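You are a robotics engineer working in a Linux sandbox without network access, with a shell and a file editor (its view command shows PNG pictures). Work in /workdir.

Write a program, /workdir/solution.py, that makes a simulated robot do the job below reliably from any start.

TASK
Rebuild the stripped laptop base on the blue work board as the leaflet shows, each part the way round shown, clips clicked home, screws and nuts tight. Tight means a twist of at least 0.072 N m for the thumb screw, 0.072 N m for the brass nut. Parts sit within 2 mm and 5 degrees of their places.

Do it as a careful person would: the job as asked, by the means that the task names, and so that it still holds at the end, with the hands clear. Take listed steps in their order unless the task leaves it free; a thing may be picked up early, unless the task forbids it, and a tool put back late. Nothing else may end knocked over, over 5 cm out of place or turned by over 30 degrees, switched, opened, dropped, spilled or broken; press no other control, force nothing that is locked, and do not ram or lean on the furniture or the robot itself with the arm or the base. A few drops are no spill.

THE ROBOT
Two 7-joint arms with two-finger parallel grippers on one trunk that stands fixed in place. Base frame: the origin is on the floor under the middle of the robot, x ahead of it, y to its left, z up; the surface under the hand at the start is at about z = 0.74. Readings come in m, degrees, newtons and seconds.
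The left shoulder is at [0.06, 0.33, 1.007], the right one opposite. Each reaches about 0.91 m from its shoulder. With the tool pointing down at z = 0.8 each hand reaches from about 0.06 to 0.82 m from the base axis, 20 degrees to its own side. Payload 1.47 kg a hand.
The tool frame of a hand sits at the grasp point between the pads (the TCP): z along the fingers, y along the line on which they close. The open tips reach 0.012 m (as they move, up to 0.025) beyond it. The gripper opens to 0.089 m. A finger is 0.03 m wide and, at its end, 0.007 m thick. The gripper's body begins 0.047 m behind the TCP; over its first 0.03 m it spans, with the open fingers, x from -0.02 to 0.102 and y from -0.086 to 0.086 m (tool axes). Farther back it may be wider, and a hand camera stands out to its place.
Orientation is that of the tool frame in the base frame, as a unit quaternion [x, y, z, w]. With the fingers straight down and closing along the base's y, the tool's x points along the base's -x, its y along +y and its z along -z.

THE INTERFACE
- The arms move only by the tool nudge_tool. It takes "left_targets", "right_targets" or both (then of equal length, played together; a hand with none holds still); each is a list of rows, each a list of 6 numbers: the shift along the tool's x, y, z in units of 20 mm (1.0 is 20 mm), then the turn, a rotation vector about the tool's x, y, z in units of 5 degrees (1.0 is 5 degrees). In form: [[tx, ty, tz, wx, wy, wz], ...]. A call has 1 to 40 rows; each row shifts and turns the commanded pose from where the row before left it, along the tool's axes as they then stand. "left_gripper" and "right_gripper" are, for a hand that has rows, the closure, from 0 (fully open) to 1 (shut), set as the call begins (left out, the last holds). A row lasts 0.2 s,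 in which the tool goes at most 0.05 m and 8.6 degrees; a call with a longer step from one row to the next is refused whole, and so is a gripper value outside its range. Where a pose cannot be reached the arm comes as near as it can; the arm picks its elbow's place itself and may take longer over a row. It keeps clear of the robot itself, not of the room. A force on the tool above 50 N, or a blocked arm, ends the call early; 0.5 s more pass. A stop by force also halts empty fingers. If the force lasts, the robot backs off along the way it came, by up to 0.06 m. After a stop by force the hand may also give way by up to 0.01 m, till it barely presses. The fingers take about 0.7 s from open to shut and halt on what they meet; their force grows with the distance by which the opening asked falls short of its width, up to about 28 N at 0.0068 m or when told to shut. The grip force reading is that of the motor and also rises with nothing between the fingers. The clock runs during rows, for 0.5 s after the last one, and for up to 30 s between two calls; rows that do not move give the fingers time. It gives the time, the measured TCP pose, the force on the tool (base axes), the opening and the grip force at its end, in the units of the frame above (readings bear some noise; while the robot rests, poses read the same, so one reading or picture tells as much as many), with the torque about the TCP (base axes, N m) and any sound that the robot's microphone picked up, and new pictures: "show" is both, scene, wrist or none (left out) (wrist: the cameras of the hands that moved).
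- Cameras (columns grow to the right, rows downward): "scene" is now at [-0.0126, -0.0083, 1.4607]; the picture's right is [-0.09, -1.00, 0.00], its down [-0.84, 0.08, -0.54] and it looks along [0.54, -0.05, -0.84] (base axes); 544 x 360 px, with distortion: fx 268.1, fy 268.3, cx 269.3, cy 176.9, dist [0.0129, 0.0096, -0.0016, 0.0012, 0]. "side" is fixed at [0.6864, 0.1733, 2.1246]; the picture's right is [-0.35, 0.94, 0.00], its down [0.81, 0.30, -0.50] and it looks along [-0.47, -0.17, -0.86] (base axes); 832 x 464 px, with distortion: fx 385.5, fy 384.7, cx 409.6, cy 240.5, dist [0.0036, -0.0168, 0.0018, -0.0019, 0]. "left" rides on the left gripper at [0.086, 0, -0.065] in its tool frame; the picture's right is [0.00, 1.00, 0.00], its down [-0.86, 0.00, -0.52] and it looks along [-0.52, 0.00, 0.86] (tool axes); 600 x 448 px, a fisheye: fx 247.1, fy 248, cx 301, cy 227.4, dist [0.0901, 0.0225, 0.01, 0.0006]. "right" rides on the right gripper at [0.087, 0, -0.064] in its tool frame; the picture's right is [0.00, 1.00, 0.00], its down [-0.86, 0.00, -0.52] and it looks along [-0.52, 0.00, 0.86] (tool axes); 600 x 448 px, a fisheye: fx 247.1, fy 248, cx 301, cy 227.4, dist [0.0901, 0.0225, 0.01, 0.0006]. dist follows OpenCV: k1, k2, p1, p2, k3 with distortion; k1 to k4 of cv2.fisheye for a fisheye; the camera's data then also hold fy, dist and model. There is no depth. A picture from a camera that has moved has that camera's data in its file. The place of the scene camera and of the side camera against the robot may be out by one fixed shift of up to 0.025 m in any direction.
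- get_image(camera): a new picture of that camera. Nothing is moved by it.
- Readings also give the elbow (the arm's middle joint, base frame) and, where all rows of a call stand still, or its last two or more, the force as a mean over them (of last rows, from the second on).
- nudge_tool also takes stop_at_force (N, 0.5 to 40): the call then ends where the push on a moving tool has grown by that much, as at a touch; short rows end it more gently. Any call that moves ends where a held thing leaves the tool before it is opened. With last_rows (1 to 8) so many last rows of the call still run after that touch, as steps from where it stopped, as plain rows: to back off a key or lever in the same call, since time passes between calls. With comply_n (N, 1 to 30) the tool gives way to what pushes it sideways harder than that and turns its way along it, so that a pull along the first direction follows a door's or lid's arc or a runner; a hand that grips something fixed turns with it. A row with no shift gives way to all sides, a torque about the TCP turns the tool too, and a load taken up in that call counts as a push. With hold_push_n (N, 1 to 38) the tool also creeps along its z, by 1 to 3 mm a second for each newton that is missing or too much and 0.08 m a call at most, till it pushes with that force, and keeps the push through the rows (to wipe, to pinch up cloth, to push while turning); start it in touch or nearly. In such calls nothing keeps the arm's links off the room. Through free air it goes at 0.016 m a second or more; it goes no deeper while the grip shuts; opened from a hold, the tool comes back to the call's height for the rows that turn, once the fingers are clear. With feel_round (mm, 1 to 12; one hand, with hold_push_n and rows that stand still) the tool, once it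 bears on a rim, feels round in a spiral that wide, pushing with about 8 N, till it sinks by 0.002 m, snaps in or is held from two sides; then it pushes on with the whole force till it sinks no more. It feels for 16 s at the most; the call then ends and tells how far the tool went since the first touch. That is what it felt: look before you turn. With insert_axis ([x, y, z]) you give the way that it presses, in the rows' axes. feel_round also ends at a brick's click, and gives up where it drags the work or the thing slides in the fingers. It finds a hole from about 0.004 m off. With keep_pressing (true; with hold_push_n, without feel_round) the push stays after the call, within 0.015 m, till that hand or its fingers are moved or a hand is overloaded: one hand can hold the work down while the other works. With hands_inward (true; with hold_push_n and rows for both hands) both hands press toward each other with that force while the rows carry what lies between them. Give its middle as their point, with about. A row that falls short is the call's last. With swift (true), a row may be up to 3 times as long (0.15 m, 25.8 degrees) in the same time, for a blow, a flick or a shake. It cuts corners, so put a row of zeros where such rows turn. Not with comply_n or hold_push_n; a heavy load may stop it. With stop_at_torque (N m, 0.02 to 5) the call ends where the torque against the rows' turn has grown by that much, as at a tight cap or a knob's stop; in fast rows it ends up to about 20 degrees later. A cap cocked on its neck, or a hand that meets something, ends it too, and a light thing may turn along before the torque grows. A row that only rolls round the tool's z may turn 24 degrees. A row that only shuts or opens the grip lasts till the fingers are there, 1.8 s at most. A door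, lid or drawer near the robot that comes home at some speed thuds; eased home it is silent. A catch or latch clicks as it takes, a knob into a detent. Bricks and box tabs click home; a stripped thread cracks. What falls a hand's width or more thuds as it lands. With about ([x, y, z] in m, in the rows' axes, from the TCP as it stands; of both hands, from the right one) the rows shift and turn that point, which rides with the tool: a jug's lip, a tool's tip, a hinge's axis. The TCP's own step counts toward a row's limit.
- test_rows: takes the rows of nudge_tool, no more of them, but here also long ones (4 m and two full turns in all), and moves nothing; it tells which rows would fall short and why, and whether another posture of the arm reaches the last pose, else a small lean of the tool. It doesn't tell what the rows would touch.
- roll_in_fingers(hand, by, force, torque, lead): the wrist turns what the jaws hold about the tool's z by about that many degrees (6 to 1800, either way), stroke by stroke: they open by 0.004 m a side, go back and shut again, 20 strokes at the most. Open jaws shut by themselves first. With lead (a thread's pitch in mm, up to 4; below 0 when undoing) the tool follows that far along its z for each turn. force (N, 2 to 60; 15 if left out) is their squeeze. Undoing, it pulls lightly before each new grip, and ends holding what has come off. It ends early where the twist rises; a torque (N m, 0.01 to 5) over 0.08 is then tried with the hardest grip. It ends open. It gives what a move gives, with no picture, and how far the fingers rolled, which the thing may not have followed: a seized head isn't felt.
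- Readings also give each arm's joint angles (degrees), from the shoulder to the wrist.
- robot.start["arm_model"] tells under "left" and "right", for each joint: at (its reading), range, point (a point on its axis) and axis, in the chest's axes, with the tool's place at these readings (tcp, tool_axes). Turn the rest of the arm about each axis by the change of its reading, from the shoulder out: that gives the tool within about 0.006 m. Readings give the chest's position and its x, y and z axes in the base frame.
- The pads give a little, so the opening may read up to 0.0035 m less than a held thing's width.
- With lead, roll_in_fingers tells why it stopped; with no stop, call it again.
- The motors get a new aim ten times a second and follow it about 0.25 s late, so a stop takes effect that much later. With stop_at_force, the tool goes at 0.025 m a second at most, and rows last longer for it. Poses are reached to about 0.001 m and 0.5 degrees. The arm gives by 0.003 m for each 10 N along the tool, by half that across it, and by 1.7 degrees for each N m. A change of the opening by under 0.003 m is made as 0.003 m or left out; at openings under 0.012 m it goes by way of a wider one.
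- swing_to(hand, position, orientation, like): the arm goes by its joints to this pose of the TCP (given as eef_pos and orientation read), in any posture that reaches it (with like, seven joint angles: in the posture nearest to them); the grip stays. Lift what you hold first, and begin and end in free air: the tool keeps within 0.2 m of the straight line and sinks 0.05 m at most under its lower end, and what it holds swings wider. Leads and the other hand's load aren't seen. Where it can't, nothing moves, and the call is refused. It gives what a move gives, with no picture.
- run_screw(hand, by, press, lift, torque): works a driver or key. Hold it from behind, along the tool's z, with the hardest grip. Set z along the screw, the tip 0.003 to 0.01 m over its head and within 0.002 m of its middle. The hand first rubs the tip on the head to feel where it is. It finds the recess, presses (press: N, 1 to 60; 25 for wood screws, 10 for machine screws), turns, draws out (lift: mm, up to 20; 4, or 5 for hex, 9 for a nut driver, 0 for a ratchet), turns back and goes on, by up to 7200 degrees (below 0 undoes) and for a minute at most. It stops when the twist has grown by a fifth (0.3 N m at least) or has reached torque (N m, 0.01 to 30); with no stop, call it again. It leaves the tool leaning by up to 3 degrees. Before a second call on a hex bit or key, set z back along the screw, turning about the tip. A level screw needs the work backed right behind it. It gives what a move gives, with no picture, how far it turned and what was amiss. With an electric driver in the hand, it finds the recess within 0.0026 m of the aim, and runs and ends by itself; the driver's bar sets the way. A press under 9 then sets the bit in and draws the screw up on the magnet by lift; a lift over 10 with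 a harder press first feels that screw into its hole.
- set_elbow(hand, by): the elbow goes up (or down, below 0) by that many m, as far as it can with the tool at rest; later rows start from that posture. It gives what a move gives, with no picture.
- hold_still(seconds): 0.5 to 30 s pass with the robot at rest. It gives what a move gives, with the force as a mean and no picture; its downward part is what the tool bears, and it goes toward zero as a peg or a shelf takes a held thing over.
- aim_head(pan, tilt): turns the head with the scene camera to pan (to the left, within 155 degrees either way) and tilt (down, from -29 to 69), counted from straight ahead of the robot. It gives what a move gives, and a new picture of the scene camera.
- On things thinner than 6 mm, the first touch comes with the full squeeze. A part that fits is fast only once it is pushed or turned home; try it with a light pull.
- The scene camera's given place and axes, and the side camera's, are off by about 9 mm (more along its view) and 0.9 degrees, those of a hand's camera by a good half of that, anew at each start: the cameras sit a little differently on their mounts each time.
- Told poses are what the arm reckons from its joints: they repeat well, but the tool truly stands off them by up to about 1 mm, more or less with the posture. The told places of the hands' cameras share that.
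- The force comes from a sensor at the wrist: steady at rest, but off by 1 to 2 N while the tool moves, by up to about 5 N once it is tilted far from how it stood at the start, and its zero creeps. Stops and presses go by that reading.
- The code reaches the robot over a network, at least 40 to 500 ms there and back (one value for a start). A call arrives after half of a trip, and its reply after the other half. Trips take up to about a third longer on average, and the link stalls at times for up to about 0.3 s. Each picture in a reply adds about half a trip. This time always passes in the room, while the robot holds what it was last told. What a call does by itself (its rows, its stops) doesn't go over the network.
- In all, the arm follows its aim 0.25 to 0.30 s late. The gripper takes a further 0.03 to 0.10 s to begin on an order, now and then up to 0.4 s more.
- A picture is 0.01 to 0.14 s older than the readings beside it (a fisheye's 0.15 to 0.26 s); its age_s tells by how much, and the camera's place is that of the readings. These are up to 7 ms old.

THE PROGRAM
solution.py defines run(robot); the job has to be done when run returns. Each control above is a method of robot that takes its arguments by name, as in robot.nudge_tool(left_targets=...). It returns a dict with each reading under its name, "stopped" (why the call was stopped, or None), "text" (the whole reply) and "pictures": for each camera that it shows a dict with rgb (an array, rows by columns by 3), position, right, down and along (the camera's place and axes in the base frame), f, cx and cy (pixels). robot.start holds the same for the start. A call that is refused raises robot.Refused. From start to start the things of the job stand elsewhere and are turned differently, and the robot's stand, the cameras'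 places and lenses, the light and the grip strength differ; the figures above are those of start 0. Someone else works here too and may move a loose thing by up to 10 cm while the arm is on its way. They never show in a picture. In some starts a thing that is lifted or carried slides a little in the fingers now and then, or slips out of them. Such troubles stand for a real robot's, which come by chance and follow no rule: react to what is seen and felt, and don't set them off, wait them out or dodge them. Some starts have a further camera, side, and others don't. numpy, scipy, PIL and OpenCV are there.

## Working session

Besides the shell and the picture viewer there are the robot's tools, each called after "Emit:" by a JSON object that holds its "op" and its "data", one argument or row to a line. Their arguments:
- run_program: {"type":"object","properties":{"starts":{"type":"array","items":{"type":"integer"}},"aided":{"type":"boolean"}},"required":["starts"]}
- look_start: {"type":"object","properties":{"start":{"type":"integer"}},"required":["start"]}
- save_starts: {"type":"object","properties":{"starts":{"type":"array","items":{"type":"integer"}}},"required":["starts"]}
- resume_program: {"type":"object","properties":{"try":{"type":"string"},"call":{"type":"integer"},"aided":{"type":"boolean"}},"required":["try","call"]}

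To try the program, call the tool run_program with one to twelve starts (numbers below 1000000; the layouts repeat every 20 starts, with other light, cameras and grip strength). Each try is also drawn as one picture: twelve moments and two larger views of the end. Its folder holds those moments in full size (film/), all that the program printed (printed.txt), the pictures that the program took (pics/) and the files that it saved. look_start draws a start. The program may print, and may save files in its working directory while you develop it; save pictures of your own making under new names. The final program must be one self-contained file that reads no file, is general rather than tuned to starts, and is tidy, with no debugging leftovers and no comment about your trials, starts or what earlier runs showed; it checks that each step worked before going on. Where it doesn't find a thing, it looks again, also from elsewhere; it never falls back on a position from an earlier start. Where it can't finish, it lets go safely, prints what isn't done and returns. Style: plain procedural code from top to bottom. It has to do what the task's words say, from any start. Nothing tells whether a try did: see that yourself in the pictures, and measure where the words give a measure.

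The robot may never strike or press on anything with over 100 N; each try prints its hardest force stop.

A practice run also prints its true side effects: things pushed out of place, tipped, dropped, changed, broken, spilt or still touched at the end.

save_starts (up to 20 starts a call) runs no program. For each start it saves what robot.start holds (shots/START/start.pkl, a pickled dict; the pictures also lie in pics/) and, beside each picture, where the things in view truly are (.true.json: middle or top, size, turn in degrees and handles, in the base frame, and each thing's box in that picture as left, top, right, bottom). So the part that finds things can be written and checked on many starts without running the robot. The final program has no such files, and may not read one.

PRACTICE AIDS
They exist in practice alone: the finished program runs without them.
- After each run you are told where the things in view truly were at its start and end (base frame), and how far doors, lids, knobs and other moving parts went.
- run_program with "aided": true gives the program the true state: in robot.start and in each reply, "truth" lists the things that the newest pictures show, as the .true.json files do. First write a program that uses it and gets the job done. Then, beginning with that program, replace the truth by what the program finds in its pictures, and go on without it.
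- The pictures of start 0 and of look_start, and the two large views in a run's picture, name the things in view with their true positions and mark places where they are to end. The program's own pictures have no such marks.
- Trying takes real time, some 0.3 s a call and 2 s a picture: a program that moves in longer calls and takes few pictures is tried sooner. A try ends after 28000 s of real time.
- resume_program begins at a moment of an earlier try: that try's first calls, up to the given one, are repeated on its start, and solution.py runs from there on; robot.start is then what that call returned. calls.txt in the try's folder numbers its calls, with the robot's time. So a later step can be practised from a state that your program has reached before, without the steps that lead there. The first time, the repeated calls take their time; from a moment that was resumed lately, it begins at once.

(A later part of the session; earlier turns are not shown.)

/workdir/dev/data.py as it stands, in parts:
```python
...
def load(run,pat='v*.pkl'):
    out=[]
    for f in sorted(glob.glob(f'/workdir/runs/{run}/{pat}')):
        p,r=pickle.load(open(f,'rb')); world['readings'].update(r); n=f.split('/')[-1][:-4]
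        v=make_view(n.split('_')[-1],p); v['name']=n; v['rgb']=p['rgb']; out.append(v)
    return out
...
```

```bash
cd /workdir/dev; cat p7_plan.py p8_about.py
```

```text
# ---------------------------------------------------------------- what goes where, and how it is held

# Each part, what it is fitted to, its place there, and how high the guides or pegs stand above its seat.
STEPS = [
    ("fan", "base", (68, -104, 1.5), 10),
    ("speaker", "base", (-90, 100, 0), 9),
    ("speaker", "base", (-90, -100, 0), 9),
    ("drive", "base", (-22, 80, 0.8), 5),
    ("switch card", "base", (35, 85, 4.7), 6),
    ("port card", "base", (-25, 134, 4.7), 6),
    ("jack", "base", (36.3, 138.5, 0), 4.5),
    ("mainboard", "base", (-18, -58, 7), 8),
    ("screw", "mainboard", (-46, 80, 1.6), 5),
    ("screw", "mainboard", (46, -8, 1.6), 5),
    ("processor", "mainboard", (10, -34, 4.6), 3),
    ("heat sink", "mainboard", (10, -34, 7), 15),
    ("nut", "mainboard", (10, -6, 9), 9),
    ("nut", "mainboard", (10, -62, 9), 9),
    ("memory", "mainboard", (24, 38, 4.6), 3),
    ("memory", "mainboard", (-28, 38, 4.6), 3),
    ("cell", "mainboard", (-32, -59, 3.6), 3),
    ("radio card", "mainboard", (-34, -26, 4.6), 3),
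    ("battery", "base", (76, 34, 0), 7),
]

# Grips in the part's frame, the best first: x, y and height of the fingertips, bearing of the closing line, width.
GRIPS = {
    "fan": [(0, 0, 5, 90, 56), (0, 0, 7, 90, 56)],
    "speaker": [(0, y, z, 0, 16) for z in (5.5, 8.5) for y in (0, 7, -7)] + [(0, 0, 9.7, 90, 48)],
    "drive": [(0, 0, 2.5, 90, 54), (0, 0, 4.5, 90, 54)],
    "switch card": [(0, 0, 3.2, 0, 14)],
    "port card": [(0, 4, 2.8, 90, 14)],
    "jack": [(-6, 0, 6, 90, 16), (0, -9, 7.8, 0, 14), (-10, 0, 6, 90, 16)],
    "mainboard": [(10, -34, 9.2, 90, 59)],
    "screw": [(0, 0, 5, angle, 11.6) for angle in range(0, 180, 30)],
    "processor": [(0, 0, 0.2, 0, 35)],
    "heat sink": [(66, -47, -3.5, 90, 10.3)],
    "nut": [(0, 0, 4, angle, 12.4) for angle in range(0, 180, 30)],
    "memory": [(0, 0, 0.8, 0, 30)],
    "cell": [(0, 0, 1, angle, 20) for angle in range(0, 180, 30)],
    "radio card": [(0, 0, 0, 90, 30)],
    "battery": [(0, 0, 9, 0, 48), (0, 30, 9, 0, 48)],
}

# The turns about its upright axis with which a part fits equally well.
TURNS = {"speaker": (0, 180), **dict.fromkeys(ROUND, range(0, 360, 30))}

# Where the fingertips press a clip-in part home: bearing of the closing line, gap, and height of the part's top.
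PRESSES = {
    "fan": (90, 38, 10), "drive": (90, 46, 8), "jack": (0, 0, 13), "processor": (0, 0, 2.7), "memory": (90, 20, 4.2),
    "cell": (0, 0, 3.2), "radio card": (0, 0, 2.9), "battery": (90, 60, 18), "speaker": (90, 30, 13),
}

# How far above the board each part is likely to lie.
RESTS = {"mainboard": 14, "memory": 8, "port card": 8, "switch card": 8, "processor": 8, "radio card": 8, "cell": 8}


def level_of_board():
    return world["base"]["pose"][2, 3] - 3


def on_base(x, y, z):
    return carry(world["base"]["pose"], [x, y, z])


def host_of(step):
    return next(thing for thing in world["things"] if thing["name"] == step[1])


def seat_of(step):
    return host_of(step)["pose"] @ shift(*step[2])


def solids_of(thing):
    return thing.get("solids") or SHAPES[thing["name"]]


def heights_under(points, without=None):
    """The top of whatever stands under each point."""
    tops = np.full(len(points), level_of_board() - 8)
    eye = points.mean(0) + [0, 0, 1e5]
    for thing in [{"name": "board", "pose": world["base"]["pose"]}] + world["things"]:
        if thing is not without:
            back = inverse(thing["pose"])
            shares = cast(solids_of(thing), carry(back, eye), carry(back, points))[1]
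            hit = np.isfinite(shares)
            tops[hit] = np.maximum(tops[hit], eye[2] + shares[hit] * (points[hit, 2] - eye[2]))
    return tops


def finger_points(width, gap, margin):
    """Points on the space that the fingertips sweep as they close from a gap to a width, in the tool's frame."""
    xs = np.linspace(-15 - margin, 15 + margin, 13)
    ys = np.linspace(width / 2 + 1, gap / 2 + 7 + margin, 6)
    tip = tip_length(width)
    points = [(x, y, tip) for x in xs for y in ys] + [(x, y, tip - back) for x in xs[[0, -1]] for y in ys for back in (5, 10, 20, 30)]
    return np.array([(x, side * y, z) for x, y, z in points for side in (1, -1)])


def crowding(tool, width, gap, without):
    """A cost for fingers that would come down on or close to something."""
    cost = 0.0
    for margin, weight in ((0.5, 30), (2.5, 2)):
        points = carry(tool, finger_points(width, gap, margin))
        depths = heights_under(points, without) + 0.2 - points[:, 2]
        cost += weight * (np.clip(depths.max(), 0, 1) + np.mean(np.clip(depths, 0, 4)))
    return cost


def strain(hand, tool):
    """A cost for a pose at or beyond the limits of an arm, or with the camera near the leaflet."""
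    distance = from_shoulder(hand, tool[:3, 3] - 150 * tool[:3, 2] * [1, 1, 0])[0]
    beyond = carry(inverse(world["base"]["pose"]) @ tool, [110, 0, -65])[0] - 200
    return 2 * max(distance - REACH, 0) + 0.02 * max(distance - 600, 0) + 5 * max(abs(wrist_angle(hand, tool) - 180) - 168, 0) + max(beyond, 0)


def effort(hand, tool):
    return strain(hand, tool) + abs(wrist_angle(hand, tool) - present_wrist_angle(hand)) / 90


def grip_pose(grip, flip):
    """The tool's pose in the frame of the part that it holds."""
    x, y, tip, bearing, width = grip
    return shift(x, y, tip + tip_length(width - 1)) @ turn("z", bearing + 90 + flip) @ DOWN


def best_turn(name, hand, seat, held, wrist):
    """The cost and the turn of the best way for a hand to bring a part on to its seat."""
    ends = {angle: seat @ turn("z", angle) @ held for angle in TURNS.get(name, (0,))}
    return min((strain(hand, end) + abs(wrist_angle(hand, end) - wrist) / 90, angle) for angle, end in ends.items())


def upright_plans(thing, seat, hands):
    """Ways to take a thing from above: to put it on its seat, or else to pass it on to the other hand's side."""
    name = thing["name"]
    for hand, (rank, grip), flip in itertools.product(hands, enumerate(GRIPS[name]), (0, 180)):
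        held = grip_pose(grip, flip)
        tool = thing["pose"] @ held
        cost = best_turn(name, hand, seat, held, wrist_angle(hand, tool))[0]
        yield {"hand": hand, "held": held, "width": grip[4], "purpose": "put" if cost < 25 else "pass on",
               "cost": min(cost, 25) + effort(hand, tool) + 0.6 * rank * (name not in ROUND)}


def sideways_plans(thing, seat, hands):
    """Ways to take a fallen thing at the edge of the pads: to tip it upright, or to offer a screw's head to the other hand."""
    name, down = thing["name"], -laid_flat(thing["name"], thing["pose"])[2, :3]
    offered = name == "screw" and down[2] < 0.5
    tops = [[1, 0, 0], [-1, 0, 0], [0, 1, 0], [0, -1, 0]] if down[2] > 0.5 else [[0, 0, -1 if offered else 1]]
    for hand, top in itertools.product(hands, tops):
        axes = frame([0, 0, 0], down, top)
        corners = corners_of(SHAPES[name][:1], inverse(axes))
        low, high = corners.min(0), corners.max(0)
        width = high[1] - low[1]
        held = axes @ shift(low[0] + 20.2, (low[1] + high[1]) / 2, high[2] - 2.2 - tip_length(width - 1))
        if offered and world.get("shank"):
            width = 2.9
            held = axes @ shift(16.2, 0, high[2] - 2.2 - tip_length(width - 1))
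        reaches = strain(other_hand(hand), upright(other_hand(hand), seat[:3, 3], 180)) < 10
        yield {"hand": hand, "held": held, "width": width, "purpose": "tip" if not offered else "offer" if reaches else "pass on",
               "cost": effort(hand, thing["pose"] @ held) + 25 * (offered and not reaches)}
        for along in (-10, 0, 10):
            held = axes @ shift((low[0] + high[0]) / 2 + along, (low[1] + high[1]) / 2, high[2] - 2.2 - tip_length(high[1] - low[1] - 1))
            yield {"hand": hand, "held": held, "width": high[1] - low[1], "purpose": "pass on", "cost": effort(hand, thing["pose"] @ held) + 25}


def plan_grasp(thing, seat, hands):
    """The best way to take a thing, with room for the fingers, and not one that has just failed."""
    best = {"cost": np.inf}
    plans = (upright_plans if tilt_of(thing["pose"]) < 45 else sideways_plans)(thing, seat, hands)
    for plan in sorted(plans, key=lambda plan: plan["cost"]):
        tool = thing["pose"] @ plan["held"]
        for play, extra in ((9, 0), (6, 0.7), (3.5, 2.5)):
            gap = min(plan["width"] + play, FULL_GAP)
            cost = plan["cost"] + extra + sum(3 + 3 * (gap >= failed_gap - 0.5) for failed, failed_gap in thing.get("failed", ()) if close(tool, failed, 2, 15))
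            if cost < best["cost"]:
                cost += crowding(tool, plan["width"], gap, thing)
                if cost < best["cost"]:
                    best = {**plan, "tool": tool, "cost": cost, "gap": gap}
    return best


def free_place(thing, hand, seat):
    """A point on the board with room round it for a thing and the hand, within reach of both hands and near a seat."""
    hulls = [cv2.convexHull(corners_of(solids_of(other), other["pose"])[:, :2].astype(np.float32)) for other in world["things"] if other is not thing]

    def cost(point):
        behind = point[:2] - 40 * turn("z", from_shoulder(hand, point)[1])[:2, 0]
        room = min(-cv2.pointPolygonTest(hull, tuple(spot), True) for hull in hulls for spot in (point[:2], behind))
        strains = [strain(h, upright(h, point, 180)) for h in HANDS]
        return (max(40 + SHAPES[thing["name"]][0]["radius"] - room, 0) + strains[HANDS.index(hand)]
                + min(sum(strains), 15) + 0.03 * math.dist(point, seat[:3, 3]))

    return min((on_base(x, y, -3) for x in range(-165, 101, 15) for y in range(-390, 400, 15)), key=cost)


# ---------------------------------------------------------------- getting about

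def within_reach(hand, pose):
    """The pose, drawn back to where the arm reaches with ease and keeps off the leaflet."""
    pose = pose.copy()
    pose[0, 3] = min(pose[0, 3], on_base(110, 0, 0)[0])
    distance, bearing = from_shoulder(hand, pose[:3, 3])
    pose[:2, 3] -= max(distance - 690, 0) * turn("z", bearing)[:2, 0]
    return pose


def overlooking(hand, point, height, wrist=None):
    """A pose from which the hand's camera sees the surroundings of a point."""
    wrist = 180 - 140 * side_of(hand) if wrist is None else wrist
    return within_reach(hand, upright(hand, [*point[:2], level_of_board() + height], wrist) @ shift(-40, 0, 0))


def raised(pose, height=95):
    return shift(0, 0, max(level_of_board() + height - pose[2, 3], 0)) @ pose


def clear_of_things(pose, gap, room, without=None):
    """The pose, raised till the fingertips have some room under them."""
    points = carry(pose, finger_points(0, gap, 5))
    return shift(0, 0, max((heights_under(points, without) + room - points[:, 2]).max(), 0)) @ pose


def travel(hand, pose, gap=None, rest=2, height=95, stride=45):
    """Goes up, across and down to a pose."""
    now = aim_of(hand)
    stops = [] if close(shift(0, 0, pose[2, 3] - now[2, 3]) @ now, pose, 15, 15) else [raised(now, height), raised(pose, height)]
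    stops = [stop for stop, end in zip(stops, (now, pose)) if stop[2, 3] > end[2, 3] + 1]
    return move({hand: stops + [pose]}, None if gap is None else {hand: gap}, stride, rest)


def park(hand):
    pose = overlooking(hand, on_base(-150, 400 * side_of(hand), 0), 170, float(np.clip(present_wrist_angle(hand), 40, 320)))
    if math.dist(tool_pose(hand)[:3, 3], pose[:3, 3]) > 60:
        travel(hand, pose, rest=0)


def take_turn(hand):
    """Clears the way for a hand, and brings its elbow back if that has swung out."""
    park(other_hand(hand))
    if abs(reading(hand, "joint angles")[2]) > 55:
        move({hand: [raised(tool_pose(hand), 155)]})
        ease_posture(hand, upright(hand, tool_pose(hand)[:3, 3], float(np.clip(present_wrist_angle(hand), 20, 340))))


def advance(hand, pose, force, stride=2.0):
    """Goes toward a pose till it meets a force. Returns how far short of the pose it ended."""
    move({hand: [pose]}, stride=stride, stop_at_force=force)
    return float((pose[:3, 3] - tool_pose(hand)[:3, 3]) @ pose[:3, 2])


def withdraw(hand, distance, rest=1):
    move({hand: [aim_of(hand) @ shift(0, 0, -distance)]}, stride=8, rest=rest)


# ---------------------------------------------------------------- learning where everything is

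def find_base(views):
    return max((s for view in views for s in find("base", [view], (500, 0), (250, 400), 745, 3)), key=rating_of, default=None)


def survey_middle(hand):
    views = []
    for x, y in ((-150, 70 * side_of(hand)), (-20, 0)):
        travel(hand, overlooking(hand, on_base(x, y, 0), 145), FULL_GAP)
        views.append(look(hand))
    return views


def survey_ends():
    """Pictures of both ends of the board, taken with both hands at once."""
    views = []
    for x, y in ((-160, 240), (-50, 240), (50, 240), (50, 400), (-50, 400), (-160, 400)):
        move({hand: [overlooking(hand, on_base(x, y * side_of(hand), 0), 145)] for hand in HANDS}, dict.fromkeys(HANDS, FULL_GAP), rest=1)
        views += [look(hand) for hand in HANDS]
    return views


def calibrate(hand):
    """Looks at the bare base from many sides and touches its floor, to learn how the hand's camera sits."""
    views = survey_middle(hand)
    base = fit(SHAPES["base"], find("base", views[-1:], on_base(0, 0, 0)[:2], (30, 30), level_of_board(), 1)[0]["pose"], views, [9, 9, 9, 0.1, 0.1, 2], (12, 6, 3, 2))[0]
    for wrist in (140, 55, -30):
        move({hand: [upright(hand, carry(base, [-20, -55, 60]), 180 - side_of(hand) * wrist)]}, {hand: 0}, rest=2)
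        views.append(look(hand))
    mount, base, agreement = solve_mount(views, base)
    pose = tool_pose(hand)
    pose[:2, 3] = carry(base, [-20, -55, 0])[:2]
    advance(hand, pose @ shift(0, 0, 60), 4)
    rise = tool_pose(hand)[2, 3] - tip_length(0) + 0.3 - carry(base, [-20, -55, 0])[2]
    world["mounts"][hand] = shift(0, 0, -rise) @ mount
    world["base"]["pose"] = shift(0, 0, rise) @ base
    note("calibrated", hand, world["mounts"][hand][:3, 3], world["base"]["pose"][:3, 3], agreement)
    withdraw(hand, 30)
    park(hand)
    set_gap(hand, FULL_GAP)
    return views


def search(name, views, count, centre=None):
    """Adds the likeliest things of a kind to what is known: from near a point, or from all over the board."""
    centre, extent = (on_base(-45, 0, 0), (185, 470)) if centre is None else (centre, (125, 125))
    sightings, found = find(name, views, centre[:2], extent, level_of_board() + RESTS.get(name, 0), 2 + 3 * count), []
    for _ in range(count):
        best = max(sightings, key=rating_of, default=None)
        if best and best["rating"] > 1.5:
            found.append(best)
            note("found", name, best["pose"], best["rating"])
            explain(name, best["pose"], views, 300)
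            sightings = [s for s in sightings if s is not best and (
                math.dist(middle_of(name, s["pose"]), middle_of(name, best["pose"])) > 3 * SHAPES[name][0]["radius"]
                or suitability(name, s["pose"], best_views(name, s["pose"], views, 3)) > 0.3)]
    world["things"] += found
    return found


def pad_under(thing):
    """The pad that a part lies on at first, and that stays behind as an obstacle."""
    corners = 0.7 * SHAPES[thing["name"]][0]["corners"]
    low, high = corners.min(0), corners.max(0)
    return {"name": "support", "pose": thing["pose"].copy(), "solids": [box(low[0], high[0], low[1], high[1], -20, -0.5, "pink")]}


def take_stock():
    start = world["robot"].start["pictures"]
    world["base"] = find_base([make_view(camera, start[camera]) for camera in HANDS])
    world["things"] = [world["base"]]
    world["base"]["pose"] = shift(*world["base"]["pose"][:3, 3]) @ turn("z", yaw_of(world["base"]["pose"]))
    note("base", world["base"]["pose"][:3, 3], world["base"]["rating"])
    for hand in HANDS:
        ease_posture(hand, overlooking(hand, on_base(-160, 400 * side_of(hand), 0), 200))
    views = [view for hand in HANDS for view in calibrate(hand)[:2]]
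    views = [remounted(view, world["mounts"][view["camera"]]) for view in views] + survey_ends()
    for view in views:
        view.pop("usual", None)
    explain("base", world["base"]["pose"], views, 3000)
    for name in ("mainboard", "battery", "drive", "fan", "heat sink", "foam", "memory", "port card", "switch card",
                 "processor", "radio card", "cell", "speaker", "sticker", "nut", "jack", "screw", "pad"):
        for thing in search(name, views, max(1, sum(step[0] == name for step in STEPS))):
            if name in RESTS:
                world["things"].append(pad_under(thing))


def account_for(views, without=None):
    """Marks the known things that lie near enough to matter in the views."""
    for other, view in itertools.product(world["things"], views):
        if other is not without and other["name"] in SHAPES:
            if without is None or math.dist(other["pose"][:2, 3], without["pose"][:2, 3]) < 60 + SHAPES[other["name"]][0]["radius"]:
                explain(other["name"], other["pose"], [view], 30 if without else 100)
    return views


def look_for(name, point=None):
    """Looks for a missing part round the point where it was last, then everywhere. Returns it, or None."""
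    if point is not None:
        hand = min(HANDS, key=lambda hand: from_shoulder(hand, point)[0])
        take_turn(hand)
        views = []
        for offset in ((-50, -60, 0), (-50, 60, 0), (50, 60, 0), (50, -60, 0)):
            travel(hand, overlooking(hand, point + offset, 125, float(np.clip(present_wrist_angle(hand), 40, 320))), FULL_GAP)
            views.append(look(hand))
        found = search(name, account_for(views), 1, point)
        if found:
            return found[0]
    views = []
    for hand in HANDS:
        take_turn(hand)
        views += survey_middle(hand)
    park(hand)
    return next(iter(search(name, account_for(views + survey_ends()), 1)), None)
```

```bash
cd /workdir/dev; cat p9_handle.py devhead.py
```

```text
# ---------------------------------------------------------------- taking things

def look_at(hand, thing):
    return account_for([look(hand)], thing)[0]


def above(hand, thing, tool):
    """A pose with the camera close over a thing, and the wrist turned as for the given pose of the tool."""
    point = middle_of(thing["name"], thing["pose"]) if thing["name"] != "heat sink" else carry(thing["pose"], [40, -22, 0])
    height = max(corners_of(SHAPES[thing["name"]], thing["pose"])[:, 2].max(), level_of_board() + 15) + 42
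    pose = shift(*point[:2], height) @ turn("z", yaw_of(tool @ DOWN)) @ DOWN
    return clear_of_things(within_reach(hand, pose @ shift(-70, 0, 0)), FULL_GAP, 10)


def look_round(hand, thing):
    """Pictures of a small thing from all sides."""
    views, wrists = [], (35, 130, 230, 325)
    for wrist in wrists if present_wrist_angle(hand) < 180 else wrists[::-1]:
        pose = upright(hand, middle_of(thing["name"], thing["pose"]) + [0, 0, 45], wrist)
        move({hand: [clear_of_things(within_reach(hand, pose), FULL_GAP, 10)]}, rest=2)
        views.append(look_at(hand, thing))
    return views


def approach(thing, seat):
    """Looks closely at a thing till a hand stands right over it, ready to take it. Returns the plan, or None."""
    name, plan = thing["name"], plan_grasp(thing, seat, HANDS)
    hand = plan["hand"]
    take_turn(hand)
    travel(hand, above(hand, thing, plan["tool"]), FULL_GAP)
    views = [look_at(hand, thing)]
    for _ in range(5):
        sighting = examine(thing, views)
        if sighting["rating"] > 2 and name == "jack" and len(views) == 1 and (sighting["rating"] < 3.5 or tilt_of(sighting["pose"]) > 30):
            views += look_round(hand, thing)
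            sighting = examine(thing, views)
        if len(views) > 1 and agreement_with(name, sighting["pose"], views[-1]) < 0.25:
            note("moved?", agreement_with(name, sighting["pose"], views[-1]))
            views = views[-1:]
            sighting = examine(thing, views)
        if sighting["rating"] < 2:
            return None
        thing["pose"] = sighting["pose"]
        plan = plan_grasp(thing, seat, [hand])
        ready = clear_of_things(plan["tool"] @ shift(0, 0, -22), plan["gap"] + 25, 4)
        note("plan", plan["hand"], plan["purpose"], plan["held"], plan["gap"], plan["cost"], agreement_with(name, sighting["pose"], views[-1]))
        if len(views) > 1 and close(ready, tool_pose(hand), 8, 12):
            move({hand: [ready @ shift(0, 0, 3)]}, {hand: plan["gap"]}, stride=4, rest=1)
            return plan
        travel(hand, ready, min(plan["gap"] + 25, FULL_GAP))
        views.append(look_at(hand, thing))
    return None


def holds(plan):
    return max(plan["width"] - 3, 0.8) < gap_of(plan["hand"]) < plan["width"] + 2


def take(thing, plan):
    """Closes the hand on a thing, and notes how the thing sits in it."""
    hand = plan["hand"]
    short = advance(hand, plan["tool"], 4, 4)
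    note("down", short, (inverse(plan["tool"]) @ tool_pose(hand))[:3, 3], gap_of(hand), reading(hand, "force"))
    if short < 1.5:
        set_gap(hand, max(plan["width"] - 8, 0))
        error = inverse(tool_pose(hand)) @ plan["tool"]
        note("shut", error, gap_of(hand), reading(hand, "force"), reading(hand, "grasp_force"))
        if holds(plan):
            plan["grip"] = shift(error[0, 3], 0, error[2, 3]) @ turn("y", rotation_of(error)[1]) @ inverse(plan["held"])
            plan["seen"] = seen_in_hand(thing, plan["grip"], look(hand))[0]
            return True
        set_gap(hand, plan["gap"])
    thing.setdefault("failed", []).append((plan["tool"], plan["gap"]))
    withdraw(hand, 30)
    return False


def seen_in_hand(thing, grip, view):
    """The pose in the tool's frame at which a view shows a held thing, and how well it agrees."""
    pose, agreement = fit(SHAPES[thing["name"]], view["tool"] @ grip, [view], [2, 0.5, 1.5, 1, 3, 1], (6, 3, 2, 1.5), view["tool"])
    note("in hand", (inverse(view["tool"]) @ pose - grip)[:3, 3], rotation_of(inverse(view["tool"]) @ pose @ inverse(grip)), agreement)
    return inverse(view["tool"]) @ pose, agreement


def bring(thing, plan, pose):
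    """Carries a held thing to a pose of the tool. Tells whether it is still in the hand."""
    hand = plan["hand"]
    depth = tool_pose(hand)[2, 3] - corners_of(SHAPES[thing["name"]], tool_pose(hand) @ plan["grip"])[:, 2].min()
    travel(hand, pose, height=65 + depth, stride=30)
    thing["pose"] = tool_pose(hand) @ plan["grip"]
    if not holds(plan):
        thing["pose"][2, 3] = level_of_board()
    return holds(plan)


def release(plan):
    set_gap(plan["hand"], plan["width"] + 4.5)
    withdraw(plan["hand"], 24, 2)


def lay_down(thing, plan, seat):
    """Lays a held thing on a free part of the board; with the hand leaning far over, it topples upright."""
    name, hand = thing["name"], plan["hand"]
    place = free_place(thing, hand, seat)
    pose = upright(hand, place, 180) @ turn("y", 65 if plan["purpose"] == "tip" else 0)
    lying = pose @ plan["grip"]
    pose = shift(*(place - middle_of(name, lying))[:2], place[2] + 0.7 - corners_of(SHAPES[name], lying)[:, 2].min()) @ pose
    withdraw(hand, 12)
    if bring(thing, plan, shift(0, 0, 20) @ pose):
        advance(hand, pose, 4, 4)
        note("laid", (tool_pose(hand) - pose)[:3, 3], reading(hand, "force"))
        thing["pose"] = laid_flat(name, tool_pose(hand) @ plan["grip"])
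        thing["pose"][2, 3] += place[2] - corners_of(SHAPES[name], thing["pose"])[:, 2].min()
        release(plan)


def hand_over(thing, plan):
    """Lets the other hand take a held screw by its head, from along its axis. Returns that hand's plan, or None."""
    giver, taker = plan["hand"], other_hand(plan["hand"])
    withdraw(giver, 12)
    if not bring(thing, plan, shift(430, 0, level_of_board() + 125) @ turn("z", -90 * side_of(giver)) @ DOWN @ turn("y", -45)):
        return None
    grip, views = GRIPS["screw"][0], []
    for x, z in ((-70, -35), (0, -22)):
        thing["pose"] = frame(thing["pose"][:3, 3], thing["pose"][:3, 2], [1, 0, 0])
        held = grip_pose(grip, 90)
        travel(taker, thing["pose"] @ held @ shift(x, 0, z), 45)
        views.append(look(taker))
        thing["pose"], agreement = fit(SHAPES["screw"], thing["pose"], views, [3, 3, 3, 1, 1, 0.01], (9, 5, 3, 1.5), thing["pose"],
                                       [(fingers(gap_of(giver), 0.6), tool_pose(giver))])
        note("offered", (thing["pose"] - tool_pose(giver) @ plan["grip"])[:3, 3], agreement, inverse(thing["pose"] @ held) @ tool_pose(taker))
    held = grip_pose((0, 0, 4 if world.get("shank") else 6.2, *grip[3:]), 90)
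    new = {"hand": taker, "held": held, "tool": thing["pose"] @ held, "width": grip[4], "gap": grip[4] + 8, "purpose": "put"}
    move({taker: [new["tool"] @ shift(0, 0, -15)]}, {taker: new["gap"]}, stride=4, rest=1)
    if take(thing, new):
        look(giver)
        set_gap(giver, 22)
        move({giver: [aim_of(giver) @ shift(30, 0, -10)]}, stride=10)
        park(giver)
        return new
    park(taker)
    lay_down(thing, plan, thing["pose"])
    return None


# ---------------------------------------------------------------- fitting parts

def refit_host(step, views, extra=()):
    """Fits the base or the mainboard to views from near a seat, and lets all that is fitted follow."""
    host = host_of(step)
    blockers = [(SHAPES[t["name"]], t["pose"]) for t in world["things"] if t.get("fitted") and t is not host and t["name"] != "base"]
    pose, agreement = fit(SHAPES[host["name"]], host["pose"], views, [2, 2, 0.6, 0.15, 0.15, 0.6], (6, 3, 2, 1.5), blockers=blockers + list(extra))
    note("host", host["name"], (pose @ shift(*step[2]))[:3, 3] - seat_of(step)[:3, 3], rotation_of(inverse(host["pose"]) @ pose), agreement)
    if agreement > 0.3:
        change = pose @ inverse(host["pose"])
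        for thing in world["things"]:
            if thing.get("fitted") or thing is world["base"]:
                thing["pose"] = change @ thing["pose"]


def put(thing, step, plan):
    name, hand, entry = thing["name"], plan["hand"], step[3]
    wrist = 300 if name in ("screw", "nut") else present_wrist_angle(hand)
    turned = turn("z", best_turn(name, hand, seat_of(step), inverse(plan["grip"]), wrist)[1])
    if name == "cell":
        turned = turn("z", best_turn("speaker", hand, seat_of(step) @ turn("z", 45 - yaw_of(inverse(plan["grip"]) @ DOWN)), inverse(plan["grip"]), wrist)[1] + 45 - yaw_of(inverse(plan["grip"]) @ DOWN))

    def goal(height):
        return shift(0, 0, height) @ seat_of(step) @ turned @ inverse(plan["grip"])

    withdraw(hand, 12)
    views, blockers = [], []
    for pose in (within_reach(hand, goal(entry + 32) @ shift(-55, 0, 0)), goal(entry + 7)):
        if views:
            move({hand: [goal(entry + 32), pose]}, stride=30, rest=2)
        elif not bring(thing, plan, pose):
            return False
        views.append(look(hand))
        views[-1]["blockers"].append((SHAPES[name], views[-1]["tool"] @ plan["grip"]))
    seen, agreement = seen_in_hand(thing, plan["grip"], {**views[-1], "blockers": views[-1]["blockers"][:1]})
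    slip = seen @ inverse(plan["seen"])
    note("slip", (seen - plan["seen"])[:3, 3], rotation_of(slip), gap_of(hand))
    if name in ("mainboard", "heat sink"):
        plan["grip"] = seen
    elif not close(seen, plan["seen"], 0.8, 2):
        plan["grip"] = slip @ plan["grip"]
    refit_host(step, views)
    move({hand: [goal(entry + 2)]}, stride=4)
    where = lambda: inverse(seat_of(step) @ turned) @ tool_pose(hand) @ plan["grip"]
    note("hover", where())
    advance(hand, goal(-5), 4, 1.5)
    note("touch", where(), reading(hand, "force"), reading(hand, "moment"))
    thing["pose"] = tool_pose(hand) @ plan["grip"]
    plan["turned"] = turned
    return finish(thing, step, plan, where)


def finish(thing, step, plan, where):
    name, hand, clicks = thing["name"], plan["hand"], world["clicks"]
    if name in ("screw", "nut"):
        return try_thread(thing, step, plan, where)
    if where()[2, 3] > 3 and name not in ("radio card", "processor", "cell", "heat sink"):
        look(hand)
        reply = ask("nudge_tool", **{f"{hand}_targets": [STILL] * 3}, hold_push_n=10, feel_round=2.5)
        note("felt", where(), reading(hand, "force"))
        ask("nudge_tool", **{f"{hand}_targets": [STILL] * 3}, hold_push_n=1)
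        note("eased", where(), reading(hand, "force"))
    if name not in ("radio card", "processor", "cell", "heat sink", "mainboard"):
        advance(hand, aim_of(hand) @ shift(0, 0, 16), 32, 1.5)
        note("pushed", where(), reading(hand, "force"), gap_of(hand))
    look(hand)
    set_gap(hand, plan["width"] + 4.5)
    note("opened", where(), reading(hand, "force"))
    withdraw(hand, 24, 2)
    thing.update(pose=seat_of(step) @ plan["turned"])
    error = check(thing, step, plan)
    if name in PRESSES and world["clicks"] == clicks and math.hypot(*error[:2, 3]) < 2.5:
        bearing, gap, top = PRESSES[name]
        poses = [thing["pose"] @ shift(0, 0, top + tip_length(gap)) @ turn("z", bearing + 90 + flip) @ DOWN for flip in (0, 180)]
        pose = min(poses, key=lambda pose: effort(hand, pose))
        travel(hand, pose @ shift(0, 0, -12), gap, 3)
        for force in (4, 30, 40):
            if world["clicks"] == clicks:
                advance(hand, aim_of(hand) @ shift(0, 0, 22), force, 1.5)
                note("press", force, (tool_pose(hand) - pose)[:3, 3], reading(hand, "force"))
                move({hand: [aim_of(hand) @ shift(0, 0, -2)]}, stride=2)
        withdraw(hand, 24, 2)
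        check(thing, step, plan)
    thing["fitted"] = True
    return True


def check(thing, step, plan):
    name, hand = thing["name"], plan["hand"]
    views = [look(hand)]
    travel(hand, above(hand, thing, tool_pose(hand)), FULL_GAP)
    views.append(look(hand))
    refit_host(step, views, [(SHAPES[name], thing["pose"])])
    seen, agreement = fit(SHAPES[name], seat_of(step) @ plan["turned"], views, [2, 2, 2, 2, 2, 3], (8, 4, 2, 1.5))
    error = inverse(seat_of(step)) @ seen @ inverse(plan["turned"])
    note("CHECK", name, error, agreement, true_place(name, seen))
    thing["pose"] = seen if name in ("mainboard", "heat sink") else seat_of(step) @ plan["turned"]
    return error


def try_thread(thing, step, plan, where):
    name, hand = thing["name"], plan["hand"]
    look(hand)
    reply = ask("nudge_tool", **{f"{hand}_targets": [STILL] * 3}, hold_push_n=6, feel_round=2)
    note("felt", where(), reading(hand, "force"))
    look(hand)
    for _ in range(2):
        ask("nudge_tool", **{f"{hand}_targets": [[0, 0, 0, 0, 0, 3]] * 7}, hold_push_n=4)
        note("turned", where(), reading(hand, "force"), reading(hand, "moment"))
    ask("nudge_tool", **{f"{hand}_targets": [STILL] * 3}, hold_push_n=1)
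    note("eased", where(), reading(hand, "force"))
    look(hand)
    set_gap(hand, plan["width"] + 6)
    note("opened", where(), reading(hand, "force"))
    for attempt in range(4):
        withdraw(hand, 24, 2)
        pose = shift(*(seat_of(step) @ shift(0, 0, 10))[:3, 3]) @ turn("z", yaw_of(tool_pose(hand) @ DOWN)) @ DOWN @ shift(0, 0, -tip_length(0))
        look(hand)
        move({hand: [pose @ shift(0, 0, -14)]}, {hand: 0}, rest=4)
        top = advance(hand, pose @ shift(0, 0, 3), 3, 1.5) - 3
        note("TOP", top, true_place(name, seat_of(step)))
        if attempt == 3 or attempt and "twist" in reply["text"] and top < 1: break
        move({hand: [pose @ shift(0, 0, -top - 5)]})
        set_gap(hand, plan["width"] + 8)
        depth = 4 if name == "nut" else min(top + 2.5, 4.5)
        note("grip depth", depth, advance(hand, pose @ shift(0, 0, -top + depth - 0.7), 4))
        reply = ask("roll_in_fingers", hand=hand, by=720, force=25, torque=0.1, lead=0.5)
        note("rolled", (tool_pose(hand) - pose)[:3, 3], gap_of(hand), reading(hand, "force"))
    withdraw(hand, 24, 2)
    thing.update(pose=seat_of(step), fitted=True)
    return True


def do_step(step):
    """Finds a part and fits it, beginning anew from wherever it lies if something goes wrong."""
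    name = step[0]
    loose = [thing for thing in world["things"] if thing["name"] == name and not thing.get("fitted")]
    thing = min(loose, key=lambda thing: math.dist(thing["pose"][:2, 3], seat_of(step)[:2, 3]), default=None)
    for _ in range(5):
        thing = thing or look_for(name)
        plan = thing and approach(thing, seat_of(step))
        if thing and not plan:
            world["things"] = [other for other in world["things"] if other is not thing]
            thing = look_for(name, middle_of(name, thing["pose"]))
        elif thing and take(thing, plan):
            if plan["purpose"] == "offer":
                plan = hand_over(thing, plan)
            if plan and plan["purpose"] != "put":
                lay_down(thing, plan, seat_of(step))
            elif plan and put(thing, step, plan):
                return True
    return False



import pickle, time, traceback, zlib, base64
np.set_printoptions(precision=2, suppress=True, linewidth=200)
DEV = {"calls": 0, "pics": 0, "t0": time.time(), "keys": set()}
def show(x):
    if isinstance(x, np.ndarray) and x.shape == (4, 4): return f"[{x[:3,3]} r{rotation_of(x).round(1)}]"
    if isinstance(x, (float, np.floating)): return f"{x:.2f}"
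    return str(x)
def note(*items):
    with open("log.txt", "a") as f: f.write(f"{DEV['calls']:4d} p{DEV['pics']:03d} {world['readings']['time']:6.1f} " + " ".join(show(x) for x in items) + "\n")
_ask = ask
def ask(control, **arguments):
    DEV["calls"] += 1
    reply = _ask(control, **arguments)
    with open("replies.txt", "a") as f: f.write(f"#{DEV['calls']} {control} { {k: (len(v) if 'targets' in k else v) for k, v in arguments.items()} }\n{reply['text']}\n")
    if "truth" in reply: DEV["truth"] = reply["truth"]
    odd = [l for l in reply["text"].splitlines() if not l.startswith(("time", "left_", "right_", "chest", "head pan", "left joints", "right joints", "taken")) and "as much as was asked" not in l and l.strip()]
    if odd and control != "get_image": note("   !!", control, " | ".join(odd)[:300])
    return reply
_look = look
def look(camera):
    view = _look(camera)
    DEV["pics"] += 1
    keep = {k: v for k, v in view.items() if k not in ("picture", "tones", "usual")}
    keep["png"] = cv2.imencode(".png", view["picture"].astype(np.uint8))[1]
    keep["things"] = world.get("things"); keep["truth"] = DEV.pop("truth", None); DEV["last"] = keep["truth"]; keep["gap"] = gap_of(camera) if camera in HANDS else 0
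    pickle.dump(keep, open(f"p{DEV['pics']:03d}.pkl", "wb"))
    return view
def save_state(tag):
    pickle.dump({**{k: v for k, v in world.items() if k not in ("robot", "rays", "readings")}, "dev": dict(DEV), "arm_model": world["readings"]["arm_model"]}, open(f"state_{tag}.pkl", "wb"))
    note("STATE", tag, "real", round(time.time() - DEV["t0"]))
def begin(robot, state=None):
    world.update(robot=robot, readings=dict(robot.start), mounts={}, rays={}, aims={}, clicks=0)
    if state:
        state = pickle.loads(zlib.decompress(base64.b64decode(state)))
        DEV.update(state.pop("dev"), t0=time.time()); world["readings"].setdefault("arm_model", state.pop("arm_model")); world.update(state)
def layout(robot):
    return min(range(20), key=lambda i: np.abs(np.array(LEFT0[i]) - robot.start["left_eef_pos"][:2]).sum() + np.abs(np.array(RIGHT0[i]) - robot.start["right_eef_pos"][:2]).sum())
LEFT0=[[0.4585, 0.0592], [0.443, 0.1347], [0.4449, 0.1281], [0.3911, 0.2476], [0.4453, 0.123], [0.4014, 0.2306], [0.4541, 0.4521], [0.3797, 0.2662], [0.4179, 0.3115], [0.4389, 0.1459], [0.4365, 0.153], [0.4457, 0.1246], [0.5137, 0.3527], [0.3791, 0.0994], [0.4695, 0.2282], [0.4174, 0.1999], [0.4487, 0.1146], [0.4032, 0.2276], [0.4194, 0.1954], [0.3621, 0.1504]]
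RIGHT0=[[0.4277, -0.3881], [0.3568, -0.1607], [0.3937, -0.2439], [0.3893, -0.0488], [0.4071, -0.2205], [0.431, -0.1688], [0.4607, -0.0426], [0.4325, -0.1648], [0.3814, -0.0894], [0.396, -0.2402], [0.4288, -0.1741], [0.4361, -0.1571], [0.4603, -0.0446], [0.4003, -0.2313], [0.4591, -0.1857], [0.4308, -0.1716], [0.4291, -0.3414], [0.4617, -0.1922], [0.4502, -0.1084], [0.537, -0.2983]]
TRUE_NAMES = {'speaker':'laptop speaker','mainboard':'laptop mainboard'}
def true_place(name, pose):
    things = DEV.get("last") or []
    things = things["things"] if isinstance(things, dict) else things
    near = [t for t in things if name in t["name"] and "base" not in t["name"]]
    if not near: return ""
    t = min(near, key=lambda t: math.dist(np.array(t["centre"]) * 1000, pose[:3, 3]))
    o = OFFS[world["layout"]]
    return f"TRUE {np.array(t['centre']) * 1000 - [490 + o[0], -80 + o[1], 751]} yaw {t.get('yaw')} tilt {t.get('tilt')}"
OFFS={0:(0,0),1:(-50,100),11:(-50,100),2:(100,50),3:(100,200),4:(-50,150),5:(50,150),8:(50,150),12:(50,150),6:(0,200),18:(0,200),7:(100,150),9:(50,50),10:(100,100),15:(100,100),17:(100,100),13:(-50,0),14:(50,100),16:(100,0),19:(0,50)}
```

```bash
cd /workdir/runs; cat 011_start*/replies.txt 010_start*/replies.txt | grep -v -E '^(#|time|left_|right_|chest|head pan|left joints|right joints|taken)' | sed -E 's/-?[0-9]+(\.[0-9]+)?/N/g' | sed -E 's/(left|right)/H/g' | cut -c1-330 | sort | uniq -c | sort -rn | head -50; cat ../dev/rep.py
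```

```text
    125 stopped in row N (H hand): the force on the tool changed by as much as was asked; the commanded pose now lies on the row's line, as far along as the tool got
     51 H hand out of reach, approached as far as the arm can: row N (row N: the arm would meet the robot's body; short by N m and N degrees)
     38 stops so far: N, the hardest at N N
     21 strokes: N
     21 fingers rolled: N
     12 the H tool went since the first touch: [N, N, N]
     11 heard: snap
      6 stopped: the jaws are shut, and hold nothing
      5 stops so far: N
      5 stopped in row N (H hand): it sank and bears again, or is held from two sides; the commanded pose is now the measured one
      4 the H forearm leant on something, up to N N
      4 stopped: the twist at the wrist rose to the torque asked for
      4 stopped in row N (H hand): the held thing H the tool; the commanded pose is now the measured one
      2 stopped in row N (H hand): the arm was blocked (forearm on something outside); the commanded pose is now the measured one
      2 H hand out of reach, approached as far as the arm can: row N (row N: the arm would meet the other arm; short by N m and N degrees)
      2 H hand out of reach, approached as far as the arm can: row N (row N: joint N, N at its end (N is at the shoulder); short by N m and N degrees)
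      1 stopped: the grip shut on nothing
      1 stopped in row N (H hand): the force on the tool passed its limit at N N (the readings are from after the stop); the commanded pose is now the measured one
      1 stopped in row N (H hand): the force on the tool passed its limit at N N (the readings are from after the stop) (hand on the other arm); the commanded pose is now the measured one
      1 stopped in row N (H hand): the arm was blocked (hand on the other arm); the commanded pose is now the measured one
      1 heard: pop
"""python rep.py run first last [hand] : compact replies"""
import sys,re
run,a,b=sys.argv[1],int(sys.argv[2]),int(sys.argv[3])
for blk in ('\n'+open(f'/workdir/runs/{run}/replies.txt').read()).split('\n#')[1:]:
    L=blk.splitlines(); n=int(L[0].split()[0])
    if not a<=n<=b or 'get_image' in L[0]: continue
    head=re.sub(r"(\d\.\d\d)\d+",r"\1",L[0]).replace("'","").replace('nudge_tool ','').replace('_targets','')
    d=dict(l.split(': ',1) for l in L[1:] if ': ' in l)
    h=sys.argv[4] if len(sys.argv)>4 else 'left' if 'left' in L[0] else 'right'
    odd=[l for l in L[1:] if not l.startswith(('time','left_','right_','chest','head pan','left joints','right joints')) and l.strip()]
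    p=[round(1000*x,1) for x in eval(d[h+'_eef_pos'])] if h+'_eef_pos' in d else None
    print(head[:90],'t',d.get('time'),p,'F',d.get(h+'_force'),'M',d.get(h+'_moment'),'gap',d.get(h+'_finger_gap'),*([d.get(h+'_joint angles')] if len(sys.argv)>5 else []),' | '.join(odd)[:260])
```

```bash
cd /workdir/dev; python - <<'E'
import pickle
st=pickle.load(open('/workdir/runs/011_start4/state_stock.pkl','rb'))
import pprint
pprint.pprint(st['arm_model']['left'],width=200,compact=True)
E
grep -n "" ../runs/011_start4/log.txt | sed -n '22,70p' | cut -c1-190
```

```text
{'at': [41.07, -8.25, -11.91, 111.93, -1.66, 76.22, -150.45],
 'axis': [[0.0, 0.0, -1.0], [0.657, 0.7539, 0.0], [0.1082, -0.0943, -0.9897], [0.4889, 0.8718, -0.0296], [-0.8434, 0.4811, 0.2394], [0.4951, 0.8688, -0.0015], [0.0019, 0.0007, 1.0]],
 'point': [[0.06, 0.33, 0.0], [0.06, 0.33, 0.0], [0.0283, 0.3576, 0.29], [0.0738, 0.3324, 0.2973], [0.3799, 0.1605, 0.2906], [0.3799, 0.1605, 0.2906], [0.4457, 0.1228, 0.1935]],
 'range': [[-175.0, 175.0], [-116.0, 118.0], [-175.0, 175.0], [-3.0, 181.0], [-175.0, 175.0], [-95.0, 178.0], [-175.0, 175.0]],
 'slides': [False, False, False, False, False, False, False],
 'tcp': [0.4455, 0.1227, 0.0437],
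 'tool_axes': [[-1.0, 0.0022, 0.0019], [0.0022, 1.0, -0.0007], [-0.0019, -0.0007, -1.0]]}
22:  48 p022   77.9 found screw [[334.77 362.71 752.81] r[ 5.9 86.6 -5.9]] 3.88
23:  48 p022   77.9 found screw [[408.46 486.31 754.32] r[ 102.9   41.9 -100.3]] 2.99
24:  48 p022   77.9 found pad [[ 318.12 -153.98  744.7 ] r[0.8 2.4 0.6]] 4.16
25:  48 p022   77.9 STATE stock real 229
26:  48 p022   77.9 STEP 6 jack
27:  52 p023  106.9 examined jack 1 3.39 [[229.4  189.36 746.34] r[-69.  -70.   69.5]] level 3.44 [[229.39 189.37 746.31] r[-68.9 -69.9  69.9]] [3.0, 3.2, 3.4]
28:  60 p027  122.5 examined jack 5 2.88 [[229.51 189.33 747.53] r[-68.8 -69.8  69.2]] level 2.88 [[229.51 189.31 747.53] r[-69.2 -69.4  69.4]] [2.2, 2.6, 2.9]
29:  60 p027  122.5 plan left tip [[  0.   -19.66  20.2 ] r[-69.3 -69.3 -69.3]] 23.00 0.10 0.48
30:  62 p028  128.0 examined jack 6 2.65 [[229.48 189.35 747.45] r[-68.9 -69.6  69.4]] level 2.66 [[229.47 189.33 747.46] r[-69.2 -69.5  69.5]] [2.1, 2.5, 2.6]
31:  62 p028  128.0 plan left tip [[  0.   -19.66  20.2 ] r[-69.3 -69.3 -69.3]] 23.00 0.00 0.39
32:  64 p028  135.7 down -0.03 [0.27 0.06 0.03] 22.90 [ 0.2  0.1 -0.1]
33:  65 p028  137.0 shut [[-0.17 -0.16  0.07] r[-0.  -0.1 -0.1]] 14.00 [0.1 0.  0.2] 21.3
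34:  66 p029  137.0 in hand [ 0.06 -0.    0.14] [-0.    0.05  0.  ] 0.24
35:  68 p029  144.2    !! nudge_tool the left forearm leant on something, up to 40 N | stops so far: 1 | stopped in row 25 (left hand): the arm was blocked (forearm on something outside); th
36:  69 p029  145.2    !! nudge_tool the left forearm leant on something, up to 32 N | stops so far: 2 | stopped in row 3 (left hand): the arm was blocked (forearm on something outside); the
37:  69 p029  145.2 laid [ 3.22 -1.36 31.82] [-0.2  0.   0. ]
38:  70 p029  146.2    !! nudge_tool the left forearm leant on something, up to 25 N | stops so far: 2
39:  71 p029  147.9    !! nudge_tool the left forearm leant on something, up to 21 N | stops so far: 2
40:  72 p029  148.9    !! nudge_tool stops so far: 2
```

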